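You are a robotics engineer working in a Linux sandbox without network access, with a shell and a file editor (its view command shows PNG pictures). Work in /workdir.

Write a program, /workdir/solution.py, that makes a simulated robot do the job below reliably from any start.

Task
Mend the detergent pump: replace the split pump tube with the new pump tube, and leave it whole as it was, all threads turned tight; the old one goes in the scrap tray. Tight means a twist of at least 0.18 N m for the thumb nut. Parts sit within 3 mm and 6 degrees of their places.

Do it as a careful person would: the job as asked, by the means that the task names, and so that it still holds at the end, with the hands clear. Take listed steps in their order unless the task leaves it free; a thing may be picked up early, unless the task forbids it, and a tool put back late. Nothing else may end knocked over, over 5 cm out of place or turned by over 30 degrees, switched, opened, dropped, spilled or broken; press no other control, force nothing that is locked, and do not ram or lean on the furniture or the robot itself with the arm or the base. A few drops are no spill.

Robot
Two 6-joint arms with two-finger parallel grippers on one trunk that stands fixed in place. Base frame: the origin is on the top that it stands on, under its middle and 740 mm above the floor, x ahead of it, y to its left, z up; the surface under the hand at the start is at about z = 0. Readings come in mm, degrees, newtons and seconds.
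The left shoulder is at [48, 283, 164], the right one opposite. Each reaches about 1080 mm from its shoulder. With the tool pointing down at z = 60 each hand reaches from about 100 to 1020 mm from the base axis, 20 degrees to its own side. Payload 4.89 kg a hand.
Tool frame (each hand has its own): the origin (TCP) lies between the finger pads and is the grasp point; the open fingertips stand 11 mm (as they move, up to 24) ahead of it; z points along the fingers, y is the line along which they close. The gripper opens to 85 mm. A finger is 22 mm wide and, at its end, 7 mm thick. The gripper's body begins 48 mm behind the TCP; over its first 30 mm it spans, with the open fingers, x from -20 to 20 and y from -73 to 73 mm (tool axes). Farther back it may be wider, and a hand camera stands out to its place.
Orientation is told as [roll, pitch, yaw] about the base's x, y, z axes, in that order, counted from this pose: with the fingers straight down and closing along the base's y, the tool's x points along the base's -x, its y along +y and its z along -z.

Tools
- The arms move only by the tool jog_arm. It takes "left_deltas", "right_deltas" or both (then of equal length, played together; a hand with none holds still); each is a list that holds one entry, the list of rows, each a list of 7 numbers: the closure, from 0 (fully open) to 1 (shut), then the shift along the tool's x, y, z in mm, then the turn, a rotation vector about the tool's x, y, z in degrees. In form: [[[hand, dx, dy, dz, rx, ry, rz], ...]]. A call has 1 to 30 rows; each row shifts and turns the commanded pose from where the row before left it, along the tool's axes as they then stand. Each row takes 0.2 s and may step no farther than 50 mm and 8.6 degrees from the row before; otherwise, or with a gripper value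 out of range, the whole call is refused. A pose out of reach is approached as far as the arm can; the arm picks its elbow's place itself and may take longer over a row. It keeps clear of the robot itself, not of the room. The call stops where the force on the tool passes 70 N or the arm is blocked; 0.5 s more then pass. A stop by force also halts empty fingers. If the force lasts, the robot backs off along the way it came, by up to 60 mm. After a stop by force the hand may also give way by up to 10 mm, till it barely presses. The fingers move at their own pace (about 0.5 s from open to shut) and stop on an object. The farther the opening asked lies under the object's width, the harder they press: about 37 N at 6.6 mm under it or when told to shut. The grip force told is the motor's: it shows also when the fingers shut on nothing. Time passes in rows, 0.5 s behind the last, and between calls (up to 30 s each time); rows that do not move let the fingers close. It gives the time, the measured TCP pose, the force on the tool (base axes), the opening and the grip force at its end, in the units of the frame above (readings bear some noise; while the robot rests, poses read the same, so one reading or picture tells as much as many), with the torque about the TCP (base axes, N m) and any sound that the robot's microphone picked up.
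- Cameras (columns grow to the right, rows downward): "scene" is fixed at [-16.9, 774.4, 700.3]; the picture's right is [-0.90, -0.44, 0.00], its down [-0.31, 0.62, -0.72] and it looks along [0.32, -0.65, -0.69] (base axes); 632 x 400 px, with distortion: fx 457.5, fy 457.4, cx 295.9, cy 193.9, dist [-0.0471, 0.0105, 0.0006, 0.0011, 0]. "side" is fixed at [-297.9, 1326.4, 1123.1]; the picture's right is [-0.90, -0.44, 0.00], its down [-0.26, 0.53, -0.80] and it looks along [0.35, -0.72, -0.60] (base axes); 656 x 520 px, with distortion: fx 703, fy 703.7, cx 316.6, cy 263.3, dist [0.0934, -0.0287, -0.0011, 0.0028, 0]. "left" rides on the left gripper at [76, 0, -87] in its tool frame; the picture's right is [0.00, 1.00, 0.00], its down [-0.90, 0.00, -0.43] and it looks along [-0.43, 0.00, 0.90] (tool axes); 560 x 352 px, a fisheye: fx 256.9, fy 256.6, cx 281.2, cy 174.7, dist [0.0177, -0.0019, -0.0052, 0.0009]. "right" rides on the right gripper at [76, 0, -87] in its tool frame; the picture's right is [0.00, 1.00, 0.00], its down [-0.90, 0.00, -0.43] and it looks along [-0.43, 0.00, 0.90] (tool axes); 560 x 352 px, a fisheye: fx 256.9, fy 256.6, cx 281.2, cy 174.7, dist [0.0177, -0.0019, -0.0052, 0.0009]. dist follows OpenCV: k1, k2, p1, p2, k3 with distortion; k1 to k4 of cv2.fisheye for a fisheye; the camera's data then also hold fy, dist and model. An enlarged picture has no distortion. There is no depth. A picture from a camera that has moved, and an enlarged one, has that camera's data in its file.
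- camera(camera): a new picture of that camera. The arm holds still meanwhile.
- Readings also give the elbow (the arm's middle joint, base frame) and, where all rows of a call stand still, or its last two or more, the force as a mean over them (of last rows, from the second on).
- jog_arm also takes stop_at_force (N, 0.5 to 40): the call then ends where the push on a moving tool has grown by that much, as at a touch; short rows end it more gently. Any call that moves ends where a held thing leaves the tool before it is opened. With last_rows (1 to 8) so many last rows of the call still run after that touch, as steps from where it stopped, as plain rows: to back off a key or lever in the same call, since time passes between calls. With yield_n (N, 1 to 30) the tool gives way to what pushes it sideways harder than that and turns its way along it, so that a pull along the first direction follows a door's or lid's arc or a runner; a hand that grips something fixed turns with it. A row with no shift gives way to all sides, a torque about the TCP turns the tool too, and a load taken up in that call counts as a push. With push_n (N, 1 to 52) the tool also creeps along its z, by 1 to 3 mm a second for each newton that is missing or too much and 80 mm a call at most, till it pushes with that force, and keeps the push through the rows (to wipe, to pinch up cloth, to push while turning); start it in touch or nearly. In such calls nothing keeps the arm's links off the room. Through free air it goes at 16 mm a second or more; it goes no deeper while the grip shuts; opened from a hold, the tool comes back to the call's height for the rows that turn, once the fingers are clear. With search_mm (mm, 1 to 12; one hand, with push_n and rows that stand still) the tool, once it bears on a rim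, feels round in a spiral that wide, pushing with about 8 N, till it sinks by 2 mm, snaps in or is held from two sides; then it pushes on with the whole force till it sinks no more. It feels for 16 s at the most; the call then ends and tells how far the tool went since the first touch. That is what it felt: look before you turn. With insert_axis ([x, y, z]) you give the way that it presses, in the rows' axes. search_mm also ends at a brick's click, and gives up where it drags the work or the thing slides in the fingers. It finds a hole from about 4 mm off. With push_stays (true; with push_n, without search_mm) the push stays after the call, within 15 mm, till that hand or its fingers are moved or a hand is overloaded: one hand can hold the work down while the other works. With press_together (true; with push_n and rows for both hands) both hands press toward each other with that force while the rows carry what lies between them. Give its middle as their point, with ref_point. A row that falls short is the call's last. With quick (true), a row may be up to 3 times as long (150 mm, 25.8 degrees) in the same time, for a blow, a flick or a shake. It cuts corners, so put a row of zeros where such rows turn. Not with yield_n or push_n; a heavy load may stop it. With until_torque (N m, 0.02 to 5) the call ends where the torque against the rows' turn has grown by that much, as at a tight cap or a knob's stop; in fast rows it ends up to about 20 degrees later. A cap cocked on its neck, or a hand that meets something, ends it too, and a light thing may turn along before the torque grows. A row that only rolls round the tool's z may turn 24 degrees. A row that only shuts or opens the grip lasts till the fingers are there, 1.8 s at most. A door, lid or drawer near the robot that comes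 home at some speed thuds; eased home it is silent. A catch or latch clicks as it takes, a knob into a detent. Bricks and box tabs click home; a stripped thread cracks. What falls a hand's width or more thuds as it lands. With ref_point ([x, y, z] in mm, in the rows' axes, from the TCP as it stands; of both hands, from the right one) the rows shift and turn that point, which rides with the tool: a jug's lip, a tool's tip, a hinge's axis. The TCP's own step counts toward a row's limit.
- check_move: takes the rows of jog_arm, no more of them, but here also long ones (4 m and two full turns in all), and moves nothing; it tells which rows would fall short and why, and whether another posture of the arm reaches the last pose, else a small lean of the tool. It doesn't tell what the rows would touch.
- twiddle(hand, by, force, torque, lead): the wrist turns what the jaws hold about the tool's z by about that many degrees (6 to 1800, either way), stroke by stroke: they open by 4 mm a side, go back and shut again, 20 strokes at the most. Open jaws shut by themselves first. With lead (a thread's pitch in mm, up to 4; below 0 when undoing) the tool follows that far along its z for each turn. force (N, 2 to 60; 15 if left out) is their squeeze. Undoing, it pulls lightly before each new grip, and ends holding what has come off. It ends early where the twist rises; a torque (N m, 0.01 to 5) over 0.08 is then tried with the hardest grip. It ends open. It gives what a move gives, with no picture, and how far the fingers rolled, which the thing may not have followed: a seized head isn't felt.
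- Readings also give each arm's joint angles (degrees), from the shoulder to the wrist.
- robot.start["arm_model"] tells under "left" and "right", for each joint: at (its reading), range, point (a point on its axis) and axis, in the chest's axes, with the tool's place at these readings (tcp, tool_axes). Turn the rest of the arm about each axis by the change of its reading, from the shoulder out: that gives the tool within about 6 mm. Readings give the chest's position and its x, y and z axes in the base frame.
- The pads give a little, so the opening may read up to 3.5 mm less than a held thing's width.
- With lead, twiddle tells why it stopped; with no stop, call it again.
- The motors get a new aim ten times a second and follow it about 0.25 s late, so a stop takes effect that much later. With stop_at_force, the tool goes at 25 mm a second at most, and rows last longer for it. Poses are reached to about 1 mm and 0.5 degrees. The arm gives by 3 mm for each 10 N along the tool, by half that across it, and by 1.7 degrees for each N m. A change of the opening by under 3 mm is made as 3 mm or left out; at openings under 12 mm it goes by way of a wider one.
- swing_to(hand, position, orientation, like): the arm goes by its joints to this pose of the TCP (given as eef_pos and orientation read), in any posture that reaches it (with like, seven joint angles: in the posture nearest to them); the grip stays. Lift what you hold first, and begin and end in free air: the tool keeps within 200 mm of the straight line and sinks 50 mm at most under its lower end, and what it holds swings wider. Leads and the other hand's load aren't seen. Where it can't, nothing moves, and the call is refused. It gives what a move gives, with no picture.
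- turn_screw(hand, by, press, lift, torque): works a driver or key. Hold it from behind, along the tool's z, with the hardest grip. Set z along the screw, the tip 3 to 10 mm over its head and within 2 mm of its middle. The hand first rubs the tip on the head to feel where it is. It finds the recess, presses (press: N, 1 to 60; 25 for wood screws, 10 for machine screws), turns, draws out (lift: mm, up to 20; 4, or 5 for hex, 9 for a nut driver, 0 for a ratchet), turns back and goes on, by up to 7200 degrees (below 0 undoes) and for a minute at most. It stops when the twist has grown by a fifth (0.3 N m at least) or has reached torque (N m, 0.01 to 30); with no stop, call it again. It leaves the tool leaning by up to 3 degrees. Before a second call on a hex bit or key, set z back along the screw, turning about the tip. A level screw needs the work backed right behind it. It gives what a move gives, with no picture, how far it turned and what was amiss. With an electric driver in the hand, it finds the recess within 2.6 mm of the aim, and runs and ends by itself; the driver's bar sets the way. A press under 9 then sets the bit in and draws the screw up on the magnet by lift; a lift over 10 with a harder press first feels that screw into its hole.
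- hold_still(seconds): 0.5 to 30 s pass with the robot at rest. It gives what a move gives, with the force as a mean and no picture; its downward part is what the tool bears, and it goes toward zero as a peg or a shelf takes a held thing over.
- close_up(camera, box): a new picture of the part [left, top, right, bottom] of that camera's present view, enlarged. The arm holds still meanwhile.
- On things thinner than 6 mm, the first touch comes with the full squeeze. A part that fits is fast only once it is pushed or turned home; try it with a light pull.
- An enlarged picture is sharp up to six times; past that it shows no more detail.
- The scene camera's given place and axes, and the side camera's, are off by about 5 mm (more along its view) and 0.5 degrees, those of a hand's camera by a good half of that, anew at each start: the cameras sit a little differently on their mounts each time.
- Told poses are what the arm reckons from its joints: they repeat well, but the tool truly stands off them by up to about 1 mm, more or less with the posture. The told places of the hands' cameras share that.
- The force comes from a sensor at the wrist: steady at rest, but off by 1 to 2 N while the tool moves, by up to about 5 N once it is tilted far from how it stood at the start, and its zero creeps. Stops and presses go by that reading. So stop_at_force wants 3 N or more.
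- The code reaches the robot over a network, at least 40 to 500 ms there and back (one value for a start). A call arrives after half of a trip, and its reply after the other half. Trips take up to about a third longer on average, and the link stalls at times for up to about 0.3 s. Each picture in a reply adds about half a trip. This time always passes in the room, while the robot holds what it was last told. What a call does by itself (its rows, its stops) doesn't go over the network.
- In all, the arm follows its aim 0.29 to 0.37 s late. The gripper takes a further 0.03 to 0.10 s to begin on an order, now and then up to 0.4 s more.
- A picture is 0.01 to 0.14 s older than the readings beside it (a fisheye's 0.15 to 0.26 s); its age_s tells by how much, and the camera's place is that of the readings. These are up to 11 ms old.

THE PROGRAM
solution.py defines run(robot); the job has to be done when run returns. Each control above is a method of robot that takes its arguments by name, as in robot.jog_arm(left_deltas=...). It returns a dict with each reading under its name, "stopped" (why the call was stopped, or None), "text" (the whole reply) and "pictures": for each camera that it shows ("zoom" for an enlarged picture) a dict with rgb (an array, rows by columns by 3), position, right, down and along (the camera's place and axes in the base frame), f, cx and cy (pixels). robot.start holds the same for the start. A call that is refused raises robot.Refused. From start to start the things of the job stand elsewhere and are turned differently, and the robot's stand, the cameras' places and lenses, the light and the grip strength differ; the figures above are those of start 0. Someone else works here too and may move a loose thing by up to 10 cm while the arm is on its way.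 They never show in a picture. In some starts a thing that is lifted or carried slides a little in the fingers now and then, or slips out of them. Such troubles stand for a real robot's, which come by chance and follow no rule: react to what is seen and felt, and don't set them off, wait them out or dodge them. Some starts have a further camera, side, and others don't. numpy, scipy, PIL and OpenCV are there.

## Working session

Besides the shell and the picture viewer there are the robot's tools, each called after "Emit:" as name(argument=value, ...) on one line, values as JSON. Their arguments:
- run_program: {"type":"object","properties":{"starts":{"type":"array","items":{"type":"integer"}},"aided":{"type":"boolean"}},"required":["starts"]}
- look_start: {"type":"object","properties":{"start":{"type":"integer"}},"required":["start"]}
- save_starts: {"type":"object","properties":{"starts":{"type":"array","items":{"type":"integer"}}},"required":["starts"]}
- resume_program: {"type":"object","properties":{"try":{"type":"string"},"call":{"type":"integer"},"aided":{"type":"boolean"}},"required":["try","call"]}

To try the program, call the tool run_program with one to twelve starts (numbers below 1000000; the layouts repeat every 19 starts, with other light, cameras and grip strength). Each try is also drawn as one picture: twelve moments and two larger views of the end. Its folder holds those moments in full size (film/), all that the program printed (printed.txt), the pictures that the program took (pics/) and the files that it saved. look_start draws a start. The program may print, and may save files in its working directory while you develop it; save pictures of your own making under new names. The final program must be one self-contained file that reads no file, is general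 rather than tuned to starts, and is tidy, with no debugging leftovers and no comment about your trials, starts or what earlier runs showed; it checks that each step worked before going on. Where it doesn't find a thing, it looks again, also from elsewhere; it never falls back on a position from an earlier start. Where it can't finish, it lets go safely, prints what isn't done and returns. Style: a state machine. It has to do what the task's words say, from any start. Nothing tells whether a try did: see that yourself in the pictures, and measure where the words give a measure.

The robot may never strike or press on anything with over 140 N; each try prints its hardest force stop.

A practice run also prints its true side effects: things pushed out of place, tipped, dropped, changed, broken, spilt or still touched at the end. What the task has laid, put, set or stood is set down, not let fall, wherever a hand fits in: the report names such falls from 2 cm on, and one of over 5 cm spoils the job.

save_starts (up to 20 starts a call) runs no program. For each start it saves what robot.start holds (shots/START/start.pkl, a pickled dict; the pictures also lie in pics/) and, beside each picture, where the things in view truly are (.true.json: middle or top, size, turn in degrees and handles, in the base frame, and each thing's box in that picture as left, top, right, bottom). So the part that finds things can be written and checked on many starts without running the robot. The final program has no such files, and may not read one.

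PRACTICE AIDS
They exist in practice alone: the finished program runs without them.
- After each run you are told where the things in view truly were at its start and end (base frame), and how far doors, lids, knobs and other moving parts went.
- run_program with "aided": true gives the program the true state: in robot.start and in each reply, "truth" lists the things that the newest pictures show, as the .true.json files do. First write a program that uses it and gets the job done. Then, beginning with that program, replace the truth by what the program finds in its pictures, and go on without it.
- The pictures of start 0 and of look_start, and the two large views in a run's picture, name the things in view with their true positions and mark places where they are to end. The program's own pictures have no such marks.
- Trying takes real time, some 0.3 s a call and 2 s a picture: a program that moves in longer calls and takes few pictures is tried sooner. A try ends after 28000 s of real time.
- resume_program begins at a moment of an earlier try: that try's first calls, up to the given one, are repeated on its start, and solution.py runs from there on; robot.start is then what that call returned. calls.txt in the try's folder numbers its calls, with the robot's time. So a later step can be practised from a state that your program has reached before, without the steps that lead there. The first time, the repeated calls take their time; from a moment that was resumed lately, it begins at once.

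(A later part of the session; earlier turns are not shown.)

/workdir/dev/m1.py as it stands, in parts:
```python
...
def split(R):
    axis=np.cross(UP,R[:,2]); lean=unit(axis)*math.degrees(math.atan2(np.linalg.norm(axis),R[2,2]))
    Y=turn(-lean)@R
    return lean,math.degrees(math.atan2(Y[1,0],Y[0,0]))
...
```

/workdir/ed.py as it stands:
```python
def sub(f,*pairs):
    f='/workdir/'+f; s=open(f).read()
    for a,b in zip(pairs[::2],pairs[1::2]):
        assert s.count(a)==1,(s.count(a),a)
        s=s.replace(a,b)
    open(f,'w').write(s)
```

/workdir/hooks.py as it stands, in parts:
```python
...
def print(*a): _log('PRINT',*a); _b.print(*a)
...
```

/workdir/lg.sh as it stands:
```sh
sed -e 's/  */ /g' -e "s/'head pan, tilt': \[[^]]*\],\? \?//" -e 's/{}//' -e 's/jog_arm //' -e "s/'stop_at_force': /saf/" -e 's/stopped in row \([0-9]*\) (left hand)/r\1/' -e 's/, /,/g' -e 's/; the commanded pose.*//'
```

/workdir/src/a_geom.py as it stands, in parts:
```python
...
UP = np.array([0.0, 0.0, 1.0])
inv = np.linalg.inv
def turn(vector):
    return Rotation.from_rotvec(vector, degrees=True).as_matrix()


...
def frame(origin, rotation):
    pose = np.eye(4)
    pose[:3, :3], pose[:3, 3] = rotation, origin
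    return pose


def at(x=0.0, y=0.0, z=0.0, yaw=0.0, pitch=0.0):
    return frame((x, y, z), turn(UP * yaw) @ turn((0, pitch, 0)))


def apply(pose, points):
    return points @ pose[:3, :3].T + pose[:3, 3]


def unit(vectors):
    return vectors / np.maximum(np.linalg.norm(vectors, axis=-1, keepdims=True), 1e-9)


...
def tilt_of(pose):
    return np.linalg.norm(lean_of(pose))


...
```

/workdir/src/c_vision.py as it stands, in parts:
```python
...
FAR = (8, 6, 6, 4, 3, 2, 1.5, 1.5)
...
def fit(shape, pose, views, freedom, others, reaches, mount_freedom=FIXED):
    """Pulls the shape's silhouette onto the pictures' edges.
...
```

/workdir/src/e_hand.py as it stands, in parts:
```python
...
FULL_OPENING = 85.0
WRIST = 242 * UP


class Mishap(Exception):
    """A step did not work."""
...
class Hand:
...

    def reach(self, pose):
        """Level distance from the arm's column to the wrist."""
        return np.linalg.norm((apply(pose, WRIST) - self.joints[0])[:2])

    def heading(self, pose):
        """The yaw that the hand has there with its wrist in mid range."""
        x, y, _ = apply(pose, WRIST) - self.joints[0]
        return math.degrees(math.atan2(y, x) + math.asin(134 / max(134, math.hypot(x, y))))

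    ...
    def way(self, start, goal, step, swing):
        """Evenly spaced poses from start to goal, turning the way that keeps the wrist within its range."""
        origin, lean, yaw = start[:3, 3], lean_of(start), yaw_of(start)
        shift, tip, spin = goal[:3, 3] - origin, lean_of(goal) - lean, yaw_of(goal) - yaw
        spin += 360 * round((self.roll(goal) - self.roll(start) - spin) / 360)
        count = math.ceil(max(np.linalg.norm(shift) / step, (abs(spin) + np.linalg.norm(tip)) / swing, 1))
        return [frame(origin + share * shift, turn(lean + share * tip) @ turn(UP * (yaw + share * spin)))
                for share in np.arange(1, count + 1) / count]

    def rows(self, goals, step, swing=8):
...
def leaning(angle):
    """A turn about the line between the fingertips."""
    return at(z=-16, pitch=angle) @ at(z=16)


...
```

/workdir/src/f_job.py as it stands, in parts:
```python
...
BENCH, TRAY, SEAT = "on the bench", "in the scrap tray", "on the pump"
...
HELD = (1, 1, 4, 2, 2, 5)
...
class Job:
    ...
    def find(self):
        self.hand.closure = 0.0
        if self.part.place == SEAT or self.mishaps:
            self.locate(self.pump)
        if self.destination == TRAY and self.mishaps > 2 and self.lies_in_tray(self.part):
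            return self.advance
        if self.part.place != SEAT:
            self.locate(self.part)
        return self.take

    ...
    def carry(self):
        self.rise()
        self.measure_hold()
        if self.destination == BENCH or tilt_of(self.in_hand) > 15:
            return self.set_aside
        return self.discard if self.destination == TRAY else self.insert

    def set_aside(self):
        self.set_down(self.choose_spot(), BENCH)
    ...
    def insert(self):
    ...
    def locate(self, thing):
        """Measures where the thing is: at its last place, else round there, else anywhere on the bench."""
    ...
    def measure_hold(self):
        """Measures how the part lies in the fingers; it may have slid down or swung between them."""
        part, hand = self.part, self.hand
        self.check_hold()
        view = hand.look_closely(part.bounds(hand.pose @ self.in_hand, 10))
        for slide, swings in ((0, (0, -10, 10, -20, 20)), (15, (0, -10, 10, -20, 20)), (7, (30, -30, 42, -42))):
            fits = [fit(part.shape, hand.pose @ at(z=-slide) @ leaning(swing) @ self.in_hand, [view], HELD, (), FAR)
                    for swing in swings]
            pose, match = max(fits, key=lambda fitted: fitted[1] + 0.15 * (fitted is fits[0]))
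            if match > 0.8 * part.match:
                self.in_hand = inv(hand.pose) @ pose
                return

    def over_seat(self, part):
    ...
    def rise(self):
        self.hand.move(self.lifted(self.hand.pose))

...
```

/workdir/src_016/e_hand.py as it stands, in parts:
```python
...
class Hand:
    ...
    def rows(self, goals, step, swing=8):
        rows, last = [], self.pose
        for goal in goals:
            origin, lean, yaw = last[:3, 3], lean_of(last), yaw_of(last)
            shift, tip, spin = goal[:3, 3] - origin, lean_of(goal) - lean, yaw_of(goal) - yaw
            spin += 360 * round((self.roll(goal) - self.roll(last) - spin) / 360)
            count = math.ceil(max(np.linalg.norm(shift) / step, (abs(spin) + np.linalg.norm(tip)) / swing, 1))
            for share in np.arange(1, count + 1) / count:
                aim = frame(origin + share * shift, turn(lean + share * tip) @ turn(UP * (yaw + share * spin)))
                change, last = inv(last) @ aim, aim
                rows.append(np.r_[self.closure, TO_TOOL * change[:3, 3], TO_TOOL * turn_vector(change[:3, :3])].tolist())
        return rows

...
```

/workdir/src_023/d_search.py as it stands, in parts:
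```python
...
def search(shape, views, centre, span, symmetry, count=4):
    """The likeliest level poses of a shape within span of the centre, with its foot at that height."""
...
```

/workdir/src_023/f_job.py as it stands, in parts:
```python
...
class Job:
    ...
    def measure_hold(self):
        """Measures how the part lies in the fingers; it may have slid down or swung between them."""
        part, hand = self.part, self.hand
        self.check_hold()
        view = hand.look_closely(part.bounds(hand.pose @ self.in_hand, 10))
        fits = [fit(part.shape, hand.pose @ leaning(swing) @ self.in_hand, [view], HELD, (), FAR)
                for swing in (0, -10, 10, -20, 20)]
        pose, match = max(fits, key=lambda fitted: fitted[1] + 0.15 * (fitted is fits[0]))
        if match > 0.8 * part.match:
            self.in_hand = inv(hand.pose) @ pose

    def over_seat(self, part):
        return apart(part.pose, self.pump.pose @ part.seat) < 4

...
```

```bash
cd /workdir && cat runs/033_start7/log.txt | sh lg.sh | grep -v "camera {" | cut -c1-210 | awk '/FIT tube HELD/{n++; if(n>15 && n<29) next} {print}' | head -130
```

```text
 #1 t 665.7 [206.1,370.3,160.6] [-0.1,33.1,-27.9] F [0.6,0.8,-0.8] M [-0.13,0.09,0.11] w 24.0 30.8 J6 -28.5 
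PRINT missing rotor
 #3 t 667.7 [206.1,370.3,160.5] [-0.1,33.1,-27.9] F [0.8,1.0,-0.7] M [-0.16,0.12,0.13] w 24.0 30.6 J6 -28.5 
 #4 t 670.8 [399.8,399.8,320.6] [-0.1,21.9,0.1] F [-0.1,0.3,-0.5] M [-0.08,0.01,0.03] w 24.0 30.5 J6 -14.3 
 #6 t 674.5 [399.1,119.9,319.2] [0.4,21.9,0.1] F [0.0,0.7,-0.7] M [-0.12,0.03,0.05] w 24.0 30.7 J6 19.0 
 #8 t 678.2 [399.4,-132.3,321.5] [-0.4,22.0,-0.3] F [0.6,1.0,-0.6] M [-0.17,0.12,0.05] w 24.0 30.6 J6 38.7 
 #10 t 684.6 [207.2,371.0,101.3] [0.2,33.2,-28.0] F [0.6,1.0,-0.7] M [-0.15,0.09,0.12] w 24.0 31.3 J6 -28.5 
STATE set_aside new tube real 38
 #12 t 690.1 [268.7,599.8,98.0] [-0.2,32.9,60.1] F [-0.8,-0.4,-0.6] M [0.03,-0.08,0.03] w 24.0 30.2 J6 -5.5 
 #13 {saf8} t 692.4 [268.0,599.8,71.6] [-0.2,32.8,60.0] F [-0.9,0.0,0.3] M [-0.01,-0.1,0.07] w 24.0 30.9 J6 -5.6 
 #14 {saf4} t 694.8 [268.8,599.2,56.5] [-0.1,32.8,60.1] F [-0.4,0.0,1.6] M [0.11,-0.03,0.03] w 24.0 30.5 J6 -5.3 STOP r8: the force on the tool changed by as much as was asked
PRINT Trouble in set_aside (new tube): something lies under it
STATE recover new tube real 52
 #15 {saf12} t 697.8 [268.5,599.9,92.1] [-0.2,32.9,60.0] F [-0.6,0.1,-0.6] M [-0.03,-0.07,0.04] w 24.0 31.1 J6 -5.5 
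 #16 t 699.3 [268.4,599.4,98.4] [-0.2,32.9,60.0] F [-0.8,0.2,-0.3] M [-0.01,-0.08,0.05] w 24.0 31.1 J6 -5.5 
STATE carry new tube real 58
 #17 t 700.8 [268.5,599.4,99.3] [-0.2,32.9,60.0] F [-0.7,0.2,-0.7] M [-0.05,-0.06,0.04] w 24.0 30.9 J6 -5.5 
 #19 close_up {'camera': 'left','box': [173,144,381,352]}
 FIT tube HELD [19] q 0.24 [291.5 639.6 55.3 -30. 2. -1.2] moved [-0.2 -1.3 -2.8 -0.1 2.2 0.1] ERR [-5.2 -9.7 13.8 0. ] tilt 0
 FIT tube HELD [19] q 0.01 [294.3 644.1 67.8 -28.6 8.8 -5. ] moved [ 0. -0.1 -0.6 1.3 -0. 0.1] ERR [-2.5 -5.2 26.3 1.4] tilt 0
 FIT tube HELD [19] q 0.11 [290.5 637.2 54.1 -29.2 -11. 6.4] moved [ 0.2 0.8 5.5 0.7 -2.8 0.2] ERR [ -6.2 -12.2 12.6 0.8] tilt 0
 FIT tube HELD [19] q 0.13 [296.1 647.3 77.2 -30.3 17.8 -10.4] moved [-0. 0.8 -2.3 -0.4 0.5 -0. ] ERR [-0.7 -2. 35.7 -0.3] tilt 0
 FIT tube HELD [19] q 0.09 [287. 631.3 44.7 -29.3 -18.8 11. ] moved [ 0. 0.5 4.6 0.7 -1.9 0.2] ERR [ -9.8 -18.1 3.2 0.7] tilt 0
 FIT tube HELD [19] q 0.09 [288.8 634.5 47.3 -29.9 -2.4 1.2] moved [-0. 1. 1.7 -0. -2.8 -0.1] ERR [ -7.9 -14.9 5.8 0.1] tilt 0
 FIT tube HELD [19] q 0.17 [290.1 636.8 56.8 -29.6 8.7 -5.1] moved [-0.1 -0.1 1.1 0.2 -0. -0. ] ERR [ -6.7 -12.5 15.3 0.4] tilt 0
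 FIT tube HELD [19] q 0.10 [286. 629.6 38.2 -28.1 -9.8 5.4] moved [-0. 0.7 2.1 1.8 -1.2 -0.1] ERR [-10.7 -19.7 -3.3 1.9] tilt 0
 FIT tube HELD [19] q 0.16 [291. 638.5 66.6 -31.1 16.1 -9.5] moved [-0. -0.5 0.3 -1.3 -1.4 -0.1] ERR [ -5.8 -10.9 25.1 -1.1] tilt 0
 FIT tube HELD [19] q 0.08 [282.2 623. 29.2 -29.8 -18. 10.2] moved [-0. 0.2 1.4 0.1 -0.8 -0. ] ERR [-14.5 -26.4 -12.3 0.2] tilt 0
 FIT tube HELD [19] q 0.09 [282.3 623. 34.6 -30.6 -28.4 16.3] moved [ 0. 0.8 8.3 -0.6 -2.8 0.1] ERR [-14.5 -26.3 -6.9 -0.6] tilt 0
 FIT tube HELD [19] q 0.12 [294.5 644.7 81.5 -30.3 26.6 -15.4] moved [-0. 0.5 -3.4 -0.5 0.7 -0. ] ERR [-2.2 -4.6 40. -0.3] tilt 0
 FIT tube HELD [19] q 0.08 [276.7 613.2 26.8 -30.5 -38.4 22.1] moved [-0. 0.5 7.3 -0.5 -2.4 0.1] ERR [-20.1 -36.1 -14.7 -0.5] tilt 0
 FIT tube HELD [19] q 0.13 [291.1 638.5 99.8 -29.5 35.9 -20.7] moved [ 0.1 -0.3 3.8 0.3 -0.6 -0. ] ERR [ -5.7 -10.9 58.3 0.5] tilt 0
STATE set_aside new tube real 63
 #21 t 703.8 [268.5,599.4,99.3] [-0.2,32.9,60.0] F [-0.7,0.0,-0.3] M [-0.01,-0.06,0.04] w 24.0 30.8 J6 -5.5 
 #22 {saf8} t 706.1 [268.5,599.7,71.9] [-0.2,32.9,60.0] F [-0.9,-0.1,-0.1] M [0.05,-0.1,0.05] w 24.0 30.2 J6 -5.5 
 #23 {saf4} t 708.6 [268.7,600.0,56.4] [-0.1,32.9,60.0] F [-0.7,-0.3,1.0] M [0.12,-0.13,0.04] w 24.0 30.8 J6 -5.4 STOP r8: the force on the tool changed by as much as was asked
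PRINT Trouble in set_aside (new tube): something lies under it
STATE recover new tube real 72
 #24 {saf12} t 711.5 [268.8,599.7,91.2] [0.1,33.3,60.2] F [-0.6,0.2,-0.6] M [-0.04,-0.03,0.03] w 24.0 31.0 J6 -5.2 
 #25 t 713.2 [268.6,599.8,99.5] [0.1,33.3,60.2] F [-0.6,-0.5,-0.6] M [0.04,-0.05,0.0] w 24.0 30.8 J6 -5.2 
 #26 t 717.1 [379.0,379.8,320.2] [0.1,22.1,0.0] F [0.6,0.9,-0.5] M [-0.16,0.1,0.07] w 24.0 31.4 J6 -12.4 
 #28 t 720.9 [379.9,99.8,321.0] [-0.1,22.0,-0.1] F [-0.1,0.6,-0.4] M [-0.11,0.01,0.06] w 24.0 30.9 J6 21.4 
 #30 t 724.4 [379.8,-152.0,319.1] [-0.1,22.0,-0.1] F [0.3,0.6,-0.5] M [-0.12,0.08,0.08] w 24.0 30.9 J6 41.1 
STATE set_aside new tube real 97
 #33 t 732.3 [276.6,597.0,101.4] [-0.4,32.6,74.7] F [-0.6,-0.5,-0.5] M [0.05,-0.07,0.03] w 24.0 30.9 J6 3.5 
 #34 {saf8} t 734.8 [276.7,596.7,71.5] [-0.4,32.7,74.7] F [-1.4,-0.6,0.0] M [0.09,-0.16,0.11] w 24.0 30.7 J6 3.5 
 #35 {saf4} t 737.2 [277.1,597.4,56.5] [-0.3,32.6,74.7] F [-0.5,0.0,1.1] M [0.1,-0.05,0.06] w 24.0 30.8 J6 3.6 STOP r8: the force on the tool changed by as much as was asked
 #36 t 738.5 [277.1,597.3,56.4] [-0.3,32.6,74.7] F [-0.6,-0.1,-0.3] M [0.02,-0.04,0.07] w 38.1 0.1 J6 3.6 
 #37 t 740.4 [276.6,596.3,154.9] [-0.3,32.6,74.7] F [-0.5,-0.1,-0.5] M [-0.03,-0.04,0.03] w 38.1 0.0 J6 3.6 
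STATE find new tube real 118
 #38 t 746.4 [282.5,96.4,199.7] [-0.2,0.1,-35.4] F [0.3,0.0,-0.7] M [-0.03,0.08,0.03] w 85.1 0.0 J6 0.0 
 #40 close_up {'camera': 'left','box': [155,0,398,243]}
 FIT pump body STANDING [40] q 0.91 [271.5 111.6 -0. -89.1 -0. 0. ] moved [ 0.6 -1.5 -0. -0.1 -0. -0. ] ERR [-1.5 -0.6 -0.5 -0.1] tilt 0
 #41 t 752.2 [303.5,639.1,155.1] [-0.1,0.1,33.3] F [-0.1,-0.5,-0.2] M [0.03,0.01,0.01] w 85.1 0.2 J6 -32.8 
 #43 close_up {'camera': 'left','box': [195,39,344,188]}
 #44 t 756.5 [281.0,646.9,154.9] [-0.3,0.1,103.8] F [0.0,-0.3,-0.1] M [0.02,0.04,0.02] w 85.1 0.0 J6 32.8 
 #46 close_up {'camera': 'left','box': [216,43,366,192]}
 FIT tube ANYHOW [43,46] q 0.94 [291.7 652.4 -2.5 -15.5 -0.2 -0.3] moved [-0.4 9. -2.5 -0.4 -0.1 -0.3] ERR [-0.4 -0.3 -1. -0.5] tilt 1
 FIT tube ANYHOW [43,46] q 0.96 [291.6 652.5 11.2 -64.7 115.5 137.1] moved [ 0.6 10.7 3.9 0.5 -16.7 -0.7] ERR [ -0.5 -0.2 12.7 -49.7] tilt 1
STATE take new tube real 140
 #48 t 762.8 [276.7,598.4,155.1] [-0.1,-0.3,-15.8] F [-0.2,-0.1,-0.7] M [-0.04,0.0,0.02] w 28.5 0.1 J6 -84.0 
 #49 {saf8} t 767.0 [277.3,598.1,81.4] [-0.1,-0.3,-15.8] F [-0.2,-0.1,-0.1] M [-0.01,0.01,0.03] w 28.5 0.2 J6 -83.9 
 #51 close_up {'camera': 'left','box': [252,90,426,263]}
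 FIT tube STANDING [51] q 0.96 [292.1 652.6 -2.5 -15.4 -0.2 -0.3] moved [ 0.4 0.3 0. 0.1 0. -0. ] ERR [ 0.1 -0.1 -1. -0.4] tilt 1
 #52 t 769.2 [276.8,598.9,81.7] [-0.1,-0.3,-15.7] F [-0.2,-0.4,0.0] M [0.02,0.0,0.03] w 28.5 0.1 J6 -84.0 
 #53 {saf6} t 772.5 [277.1,599.2,41.6] [-0.2,-0.3,-15.7] F [-0.1,-0.4,-0.2] M [0.01,0.02,0.02] w 28.5 0.1 J6 -84.0 
 #54 t 773.9 [277.1,599.2,41.7] [-0.1,-0.3,-15.7] F [0.0,-0.3,-0.1] M [0.02,0.04,0.02] w 12.2 30.9 J6 -84.0 
STATE lift new tube real 158
 #55 {saf9} t 776.9 [276.9,598.3,79.6] [-0.2,-0.3,-15.7] F [0.3,-0.6,-1.0] M [0.04,0.07,0.01] w 12.2 31.3 J6 -83.9 
STATE carry new tube real 163
 #56 t 778.5 [276.9,598.1,102.8] [-0.2,-0.3,-15.7] F [-0.1,-0.3,-0.5] M [0.0,0.0,0.01] w 12.2 30.7 J6 -83.9 
 #58 close_up {'camera': 'left','box': [238,95,461,318]}
 FIT tube HELD [58] q 0.98 [291.9 652.2 59.5 -15.4 0.8 -0.4] moved [-0.2 0.3 1. 0. 1.1 0.2] ERR [-0.6 0.6 0. 0.6] tilt 0
STATE insert new tube real 168
 #59 t 781.4 [259.1,457.6,101.7] [-0.4,0.1,-37.0] F [0.0,0.3,-0.2] M [-0.09,0.04,0.03] w 12.2 30.9 J6 -88.9 {'left hand out of reach,approached as far as the arm can': "row 6 (row 6: the arm would meet the robo
PRINT Trouble in insert (new tube): the arm does not reach
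STATE recover new tube real 171
 #60 {saf12} t 784.4 [259.6,457.5,136.7] [-0.2,0.2,-37.0] F [-0.6,-0.3,-0.7] M [-0.01,-0.03,0.01] w 12.2 30.6 J6 -88.7 
 #61 t 786.1 [259.5,457.4,136.8] [-0.2,0.2,-37.0] F [-0.2,-0.3,-0.7] M [0.0,0.01,0.01] w 12.2 30.9 J6 -88.7 
STATE carry new tube real 178
 #62 t 787.7 [259.5,457.4,136.8] [-0.2,0.2,-37.0] F [-0.1,-0.3,-0.8] M [0.01,0.01,0.02] w 12.2 30.8 J6 -88.7 
 #64 close_up {'camera': 'left','box': [237,93,462,319]}
STATE insert new tube real 182
 #65 t 790.2 [255.9,430.3,134.3] [-0.2,0.2,-41.2] F [-0.2,0.0,-0.6] M [-0.04,0.01,0.02] w 12.2 31.1 J6 -87.1 {'left hand out of reach,approached as far as the arm can': "row 2 (row 2: the arm would meet the rob
PRINT Trouble in insert (new tube): the arm does not reach
STATE recover new tube real 185
 #66 {saf12} t 793.1 [256.2,430.3,169.0] [-0.2,0.2,-41.3] F [-0.3,0.1,-0.9] M [-0.06,-0.01,0.01] w 12.2 30.8 J6 -87.0 
 #67 t 794.7 [256.2,430.3,168.8] [-0.2,0.2,-41.3] F [0.0,0.0,-0.9] M [-0.04,0.04,0.01] w 12.2 30.7 J6 -87.0 
 #68 t 798.0 [360.4,360.7,320.3] [0.1,22.2,0.0] F [0.5,1.0,-1.1] M [-0.18,0.11,0.07] w 12.2 30.8 J6 -10.3 
 #70 t 801.7 [361.6,79.4,321.0] [-0.2,22.0,0.2] F [-0.3,0.9,-0.8] M [-0.16,0.01,0.08] w 12.2 30.9 J6 24.5 
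 #72 t 805.3 [359.6,-171.4,319.9] [0.1,21.9,0.3] F [0.2,1.0,-1.1] M [-0.16,0.09,0.09] w 12.2 30.4 J6 43.8 
STATE set_aside new tube real 212
 #75 t 813.5 [321.6,612.6,101.1] [-1.1,0.0,59.4] F [-0.1,-0.3,-0.7] M [0.0,0.01,0.03] w 12.2 30.8 J6 -2.3 
 #76 {saf8} t 815.8 [321.4,612.6,74.3] [-1.1,0.0,59.4] F [-0.2,0.1,-0.6] M [-0.05,-0.01,0.04] w 12.2 30.6 J6 -2.3 
 #77 {saf4} t 819.1 [321.8,612.8,46.3] [-1.1,0.0,59.4] F [-0.2,-0.1,0.5] M [-0.04,0.01,0.03] w 12.2 30.6 J6 -2.3 STOP r13: the force on the tool changed by as much as was asked
 #78 t 820.4 [321.8,612.8,46.2] [-1.1,0.1,59.9] F [0.0,0.2,-0.1] M [-0.07,0.04,0.04] w 25.9 0.1 J6 -1.8 
 #79 t 822.5 [321.4,612.4,155.0] [-1.1,0.1,59.9] F [-0.2,-0.1,-0.3] M [-0.03,0.0,0.02] w 25.9 0.1 J6 -1.8 
STATE find new tube real 234
 #80 t 827.7 [276.1,95.9,198.2] [0.2,-0.1,-36.2] F [-0.1,-0.1,-0.4] M [-0.02,0.01,0.02] w 85.1 0.1 J6 0.1 
 #82 close_up {'camera': 'left','box': [156,0,400,243]}
 FIT pump body STANDING [82] q 0.92 [271.4 111.9 0. -89.1 -0. 0. ] moved [-0.2 -0.1 0. 0. -0. -0. ] ERR [-1.6 -0.4 -0.5 -0.1] tilt 0
 #83 t 833.5 [294.2,650.2,154.6] [0.1,0.1,68.7] F [-0.9,-0.5,-0.6] M [0.04,-0.11,0.03] w 85.1 0.0 J6 0.2 
 #85 close_up {'camera': 'left','box': [208,52,350,193]}
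 FIT tube STANDING [85] q 0.90 [274.3 642.3 -0. 59.3 -0. 0. ] moved [ 1.7 0.6 -0. -0.6 0. 0. ] ERR [-0.5 -0.8 1.5 0.3] tilt 1
STATE take new tube real 247
 #87 t 837.1 [322.2,613.4,155.3] [-0.2,0.0,59.3] F [-0.3,0.2,-0.3] M [-0.06,0.0,0.03] w 28.2 0.0 J6 -1.6 
 #88 {saf8} t 841.2 [322.4,613.6,83.1] [-0.2,0.0,59.3] F [-0.2,0.0,-0.3] M [-0.06,-0.01,0.03] w 27.5 0.1 J6 -1.5 
 #90 close_up {'camera': 'left','box': [252,92,426,265]}
 FIT tube STANDING [90] q 0.80 [273.9 642.4 -0. 59.2 -0. 0. ] moved [-0.1 0.5 -0. -0.1 -0. 0. ] ERR [-1. -0.7 1.5 0.2] tilt 1
 #91 t 843.5 [322.4,613.6,83.2] [-0.2,0.0,59.3] F [-0.6,-0.1,-0.2] M [-0.02,-0.06,0.02] w 27.5 0.0 J6 -1.5 
 #92 t 845.0 [322.4,613.6,83.2] [-0.2,0.0,59.3] F [-0.4,-0.1,-0.4] M [-0.03,-0.03,0.03] w 27.5 0.1 J6 -1.5 
 #93 t 846.5 [322.4,613.6,83.2] [-0.2,0.0,59.3] F [-0.5,-0.1,-0.2] M [-0.03,-0.05,0.03] w 27.5 0.0 J6 -1.5 
 #94 t 848.0 [321.6,613.3,83.0] [-0.2,0.0,59.3] F [-0.3,-0.4,0.1] M [0.01,-0.01,0.02] w 28.2 0.2 J6 -1.7 
 #95 t 849.5 [322.6,613.7,83.0] [-0.2,0.0,59.3] F [0.2,-0.1,-0.2] M [-0.01,0.06,0.03] w 28.2 0.0 J6 -1.5 
 #96 t 851.0 [321.2,614.4,83.1] [-0.2,0.0,59.3] F [-0.3,-0.7,-0.5] M [0.08,-0.02,0.04] w 28.2 0.0 J6 -1.8 
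 #97 {saf6} t 854.1 [321.6,614.0,44.6] [-0.2,0.0,59.3] F [0.1,-0.2,-0.1] M [0.0,0.03,0.04] w 27.5 0.1 J6 -1.7 
 #98 t 855.4 [321.6,614.0,44.5] [-0.2,0.0,59.3] F [-0.1,0.1,-0.3] M [-0.03,0.0,0.03] w 12.2 30.9 J6 -1.7 
STATE lift new tube real 268
 #99 {saf9} t 858.5 [321.3,613.8,81.8] [-0.2,0.0,59.3] F [0.0,-0.4,-1.0] M [0.02,0.02,0.01] w 12.2 30.7 J6 -1.7 
STATE carry new tube real 273
 #100 t 860.0 [321.3,613.5,103.0] [-0.2,0.0,59.3] F [0.2,-0.2,-1.0] M [-0.01,0.05,0.01] w 12.2 30.5 J6 -1.7 
 #102 close_up {'camera': 'left','box': [238,95,461,317]}
 FIT tube HELD [102] q 0.28 [268.3 634.5 61.2 59.3 -17.4 10.7] moved [0.2 0.3 1.2 0.2 0.3 0.4] ERR [-5.5 -8.6 3.7 0.3] tilt 0
STATE insert new tube real 277
 #103 t 866.8 [214.2,112.7,178.1] [-0.9,-0.3,-89.4] F [-0.3,0.2,-0.9] M [-0.06,0.0,0.03] w 12.2 30.6 J6 -49.6 
 #105 close_up {'camera': 'left','box': [238,56,433,251]}
 FIT pump body STANDING [105] q 0.88 [271.5 111.6 0. -89.1 -0. 0. ] moved [ 0.3 0.1 0. -0. -0. -0. ] ERR [-1.5 -0.6 -0.5 -0.1] tilt 0
 #107 close_up {'camera': 'left','box': [240,95,460,315]}
 FIT tube HELD [107] q 0.97 [269.1 111.8 131.9 -89. -0.3 -0.1] moved [ 0.5 -1.3 0.3 0.3 0.3 -0.2] ERR [-0.4 -0.6 -0.6 0. ] tilt 1
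 FIT tube HELD [107] q 0.44 [269.4 109.1 132.5 -88.4 -10.5 -0.4] moved [-1.8 -1. 0.7 0.7 0.4 -0.5] ERR [-0.1 -3.3 -0. 0.6] tilt 1
```

```bash
cd /workdir && cat > hs.py <<'EOF'
import re,sys,glob,collections,numpy as np
np.set_printoptions(precision=2,suppress=True,linewidth=200)
D=collections.defaultdict(dict)
for f in sorted(sum([glob.glob('runs/%s_start*/log.txt'%r) for r in sys.argv[1:]],[])):
    st=''; lean=False
    for l in open(f):
        if l.startswith('STATE'): st=l.split()[1]; who=' '.join(l.split()[2:-2])
        m=re.search(r't \S+ \[.*?\] \[(\S+), (\S+), \S+\] F',l)
        if m: lean=abs(float(m.group(2)))>15
        m=re.match(r' FIT (.*?) HELD \[(.*?)\] q (\S+) ',l)
        if m:
            k=(f.split('/')[1],m.group(2)); d=D[(who.replace('first ','').replace('second ',''),st,lean)]; d[k]=max(d.get(k,0),float(m.group(3)))
for k,d in sorted(D.items()):
    v=sorted(d.items(),key=lambda x:x[1]); print(k,len(v),'med',v[len(v)//2][1],v[:4])
EOF
python3 hs.py 020 021 022 023
```

```text
('cover', 'carry', False) 47 med 0.86 [(('022_start69', '306'), 0.76), (('022_start71', '331'), 0.77), (('023_start90', '292'), 0.77), (('022_start71', '90'), 0.79)]
('cover', 'insert', False) 23 med 0.86 [(('023_start89', '312'), 0.77), (('022_start80', '283'), 0.78), (('023_start87', '304'), 0.79), (('022_start69', '311'), 0.83)]
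('new tube', 'carry', False) 24 med 0.96 [(('023_start86', '171'), 0.89), (('022_start77', '179'), 0.91), (('023_start83', '194'), 0.91), (('023_start82', '181'), 0.93)]
('new tube', 'carry', True) 18 med 0.93 [(('022_start70', '176'), 0.24), (('023_start87', '167'), 0.28), (('023_start84', '175'), 0.3), (('023_start82', '157'), 0.38)]
('new tube', 'insert', False) 24 med 0.96 [(('022_start69', '230'), 0.92), (('022_start75', '201'), 0.92), (('022_start70', '207'), 0.94), (('022_start71', '194'), 0.94)]
('new tube', 'lift', False) 17 med 0.97 [(('020_start1', '44'), 0.93), (('020_start11', '70'), 0.94), (('020_start6', '89'), 0.95), (('020_start2', '48'), 0.96)]
('new tube', 'lift', True) 8 med 0.94 [(('020_start8', '43'), 0.32), (('020_start7', '49'), 0.33), (('020_start11', '44'), 0.35), (('020_start6', '43'), 0.46)]
('rotor', 'carry', False) 48 med 0.77 [(('023_start90', '131'), 0.66), (('022_start77', '115'), 0.67), (('023_start86', '217'), 0.67), (('022_start71', '235'), 0.68)]
('rotor', 'insert', False) 24 med 0.78 [(('022_start77', '220'), 0.64), (('022_start71', '240'), 0.7), (('022_start70', '242'), 0.71), (('022_start80', '243'), 0.72)]
('split tube', 'carry', False) 24 med 0.96 [(('023_start87', '132'), 0.94), (('022_start70', '138'), 0.95), (('022_start71', '131'), 0.95), (('022_start72', '135'), 0.95)]
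('thumb nut', 'carry', False) 94 med 0.98 [(('023_start91', '49'), 0.6), (('023_start87', '43'), 0.61), (('023_start82', '43'), 0.62), (('022_start72', '43'), 0.63)]
('thumb nut', 'insert', False) 46 med 0.98 [(('023_start81', '320'), 0.88), (('022_start69', '346'), 0.89), (('023_start78', '346'), 0.89), (('023_start89', '390'), 0.92)]
```

```bash
cd /workdir && cat > /tmp/p2.py <<'EOF'
import sys; sys.path.insert(0,'/workdir')
from ed import sub
sub('src/f_job.py',
'''        for slide, swings in ((0, (0, -10, 10, -20, 20)), (15, (0, -10, 10, -20, 20)), (7, (30, -30, 42, -42))):
            fits = [fit(part.shape, hand.pose @ at(z=-slide) @ leaning(swing) @ self.in_hand, [view], HELD, (), FAR)
                    for swing in swings]
            pose, match = max(fits, key=lambda fitted: fitted[1] + 0.15 * (fitted is fits[0]))
            if match > 0.8 * part.match:
                self.in_hand = inv(hand.pose) @ pose
                return
''',
'''        fits = [fit(part.shape, hand.pose @ leaning(swing) @ self.in_hand, [view], HELD, (), FAR)
                for swing in (0, -10, 10, -20, 20)]
        pose, match = max(fits, key=lambda fitted: fitted[1] + 0.15 * (fitted is fits[0]))
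        if match < 0.8 * part.match:
            return False
        self.in_hand = inv(hand.pose) @ pose
        return True
''',
'''        """Measures how the part lies in the fingers; it may have slid down or swung between them."""
''',
'''        """Measures how the part lies in the fingers, where it may have slid or swung; tells whether it could."""
''',
'''        self.rise()
        self.measure_hold()
        if self.destination == BENCH or tilt_of(self.in_hand) > 15:
            return self.set_aside
''',
'''        self.rise()
        measured = self.measure_hold()
        if self.destination == BENCH or tilt_of(self.in_hand) > 15:
            return self.set_aside
        if not measured:
            raise Mishap("it has shifted in the fingers")
''',
'''            self.locate(self.pump)
        self.measure_hold()
''',
'''            self.locate(self.pump)
        if not self.measure_hold():
            raise Mishap("it has shifted in the fingers")
''')
sub('src/e_hand.py',
'''    def reach(self, pose):
        """Level distance from the arm's column to the wrist."""
        return np.linalg.norm((apply(pose, WRIST) - self.joints[0])[:2])

    def heading(self, pose):
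        """The yaw that the hand has there with its wrist in mid range."""
        x, y, _ = apply(pose, WRIST) - self.joints[0]
''',
'''    def outward(self, pose):
        """The level vector from the arm's column to the wrist."""
        return (apply(pose, WRIST) - self.joints[0]) * (1 - UP)

    def reach(self, pose):
        return np.linalg.norm(self.outward(pose))

    def heading(self, pose):
        """The yaw that the hand has there with its wrist in mid range."""
        x, y, _ = self.outward(pose)
''',
'''        """Evenly spaced poses from start to goal, turning the way that keeps the wrist within its range."""
''',
'''        """Poses from start to goal that bend round the column and turn the way that keeps the wrist in range."""
''',
'''        return [frame(origin + share * shift, turn(lean + share * tip) @ turn(UP * (yaw + share * spin)))
                for share in np.arange(1, count + 1) / count]
''',
'''        for share in np.arange(1, count + 1) / count:
            pose = frame(origin + share * shift, turn(lean + share * tip) @ turn(UP * (yaw + share * spin)))
            berth = min(COLUMN_BERTH, (1 - share) * self.reach(start) + share * self.reach(goal))
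            yield at(*unit(self.outward(pose)) * max(0, berth - self.reach(pose))) @ pose
''',
'''WRIST = 242 * UP
''','''WRIST = 242 * UP
COLUMN_BERTH = 275
''')
EOF
python3 /tmp/p2.py && python3 build.py && grep -n "\.way(" src/*.py; grep -h "out of reach" runs/02[236]_*/log.txt | sh lg.sh | cut -c1-330 | head -20
```

```text
UNUSED LOCAL search {'score'}
longest line 122
1125 lines
src/e_hand.py:82:            for aim in self.way(last, goal, step, swing):
src/f_job.py:451:        self.hand.move(*map(self.lifted, [start, *self.hand.way(start, goal, step=34, swing=7.5)]))
```

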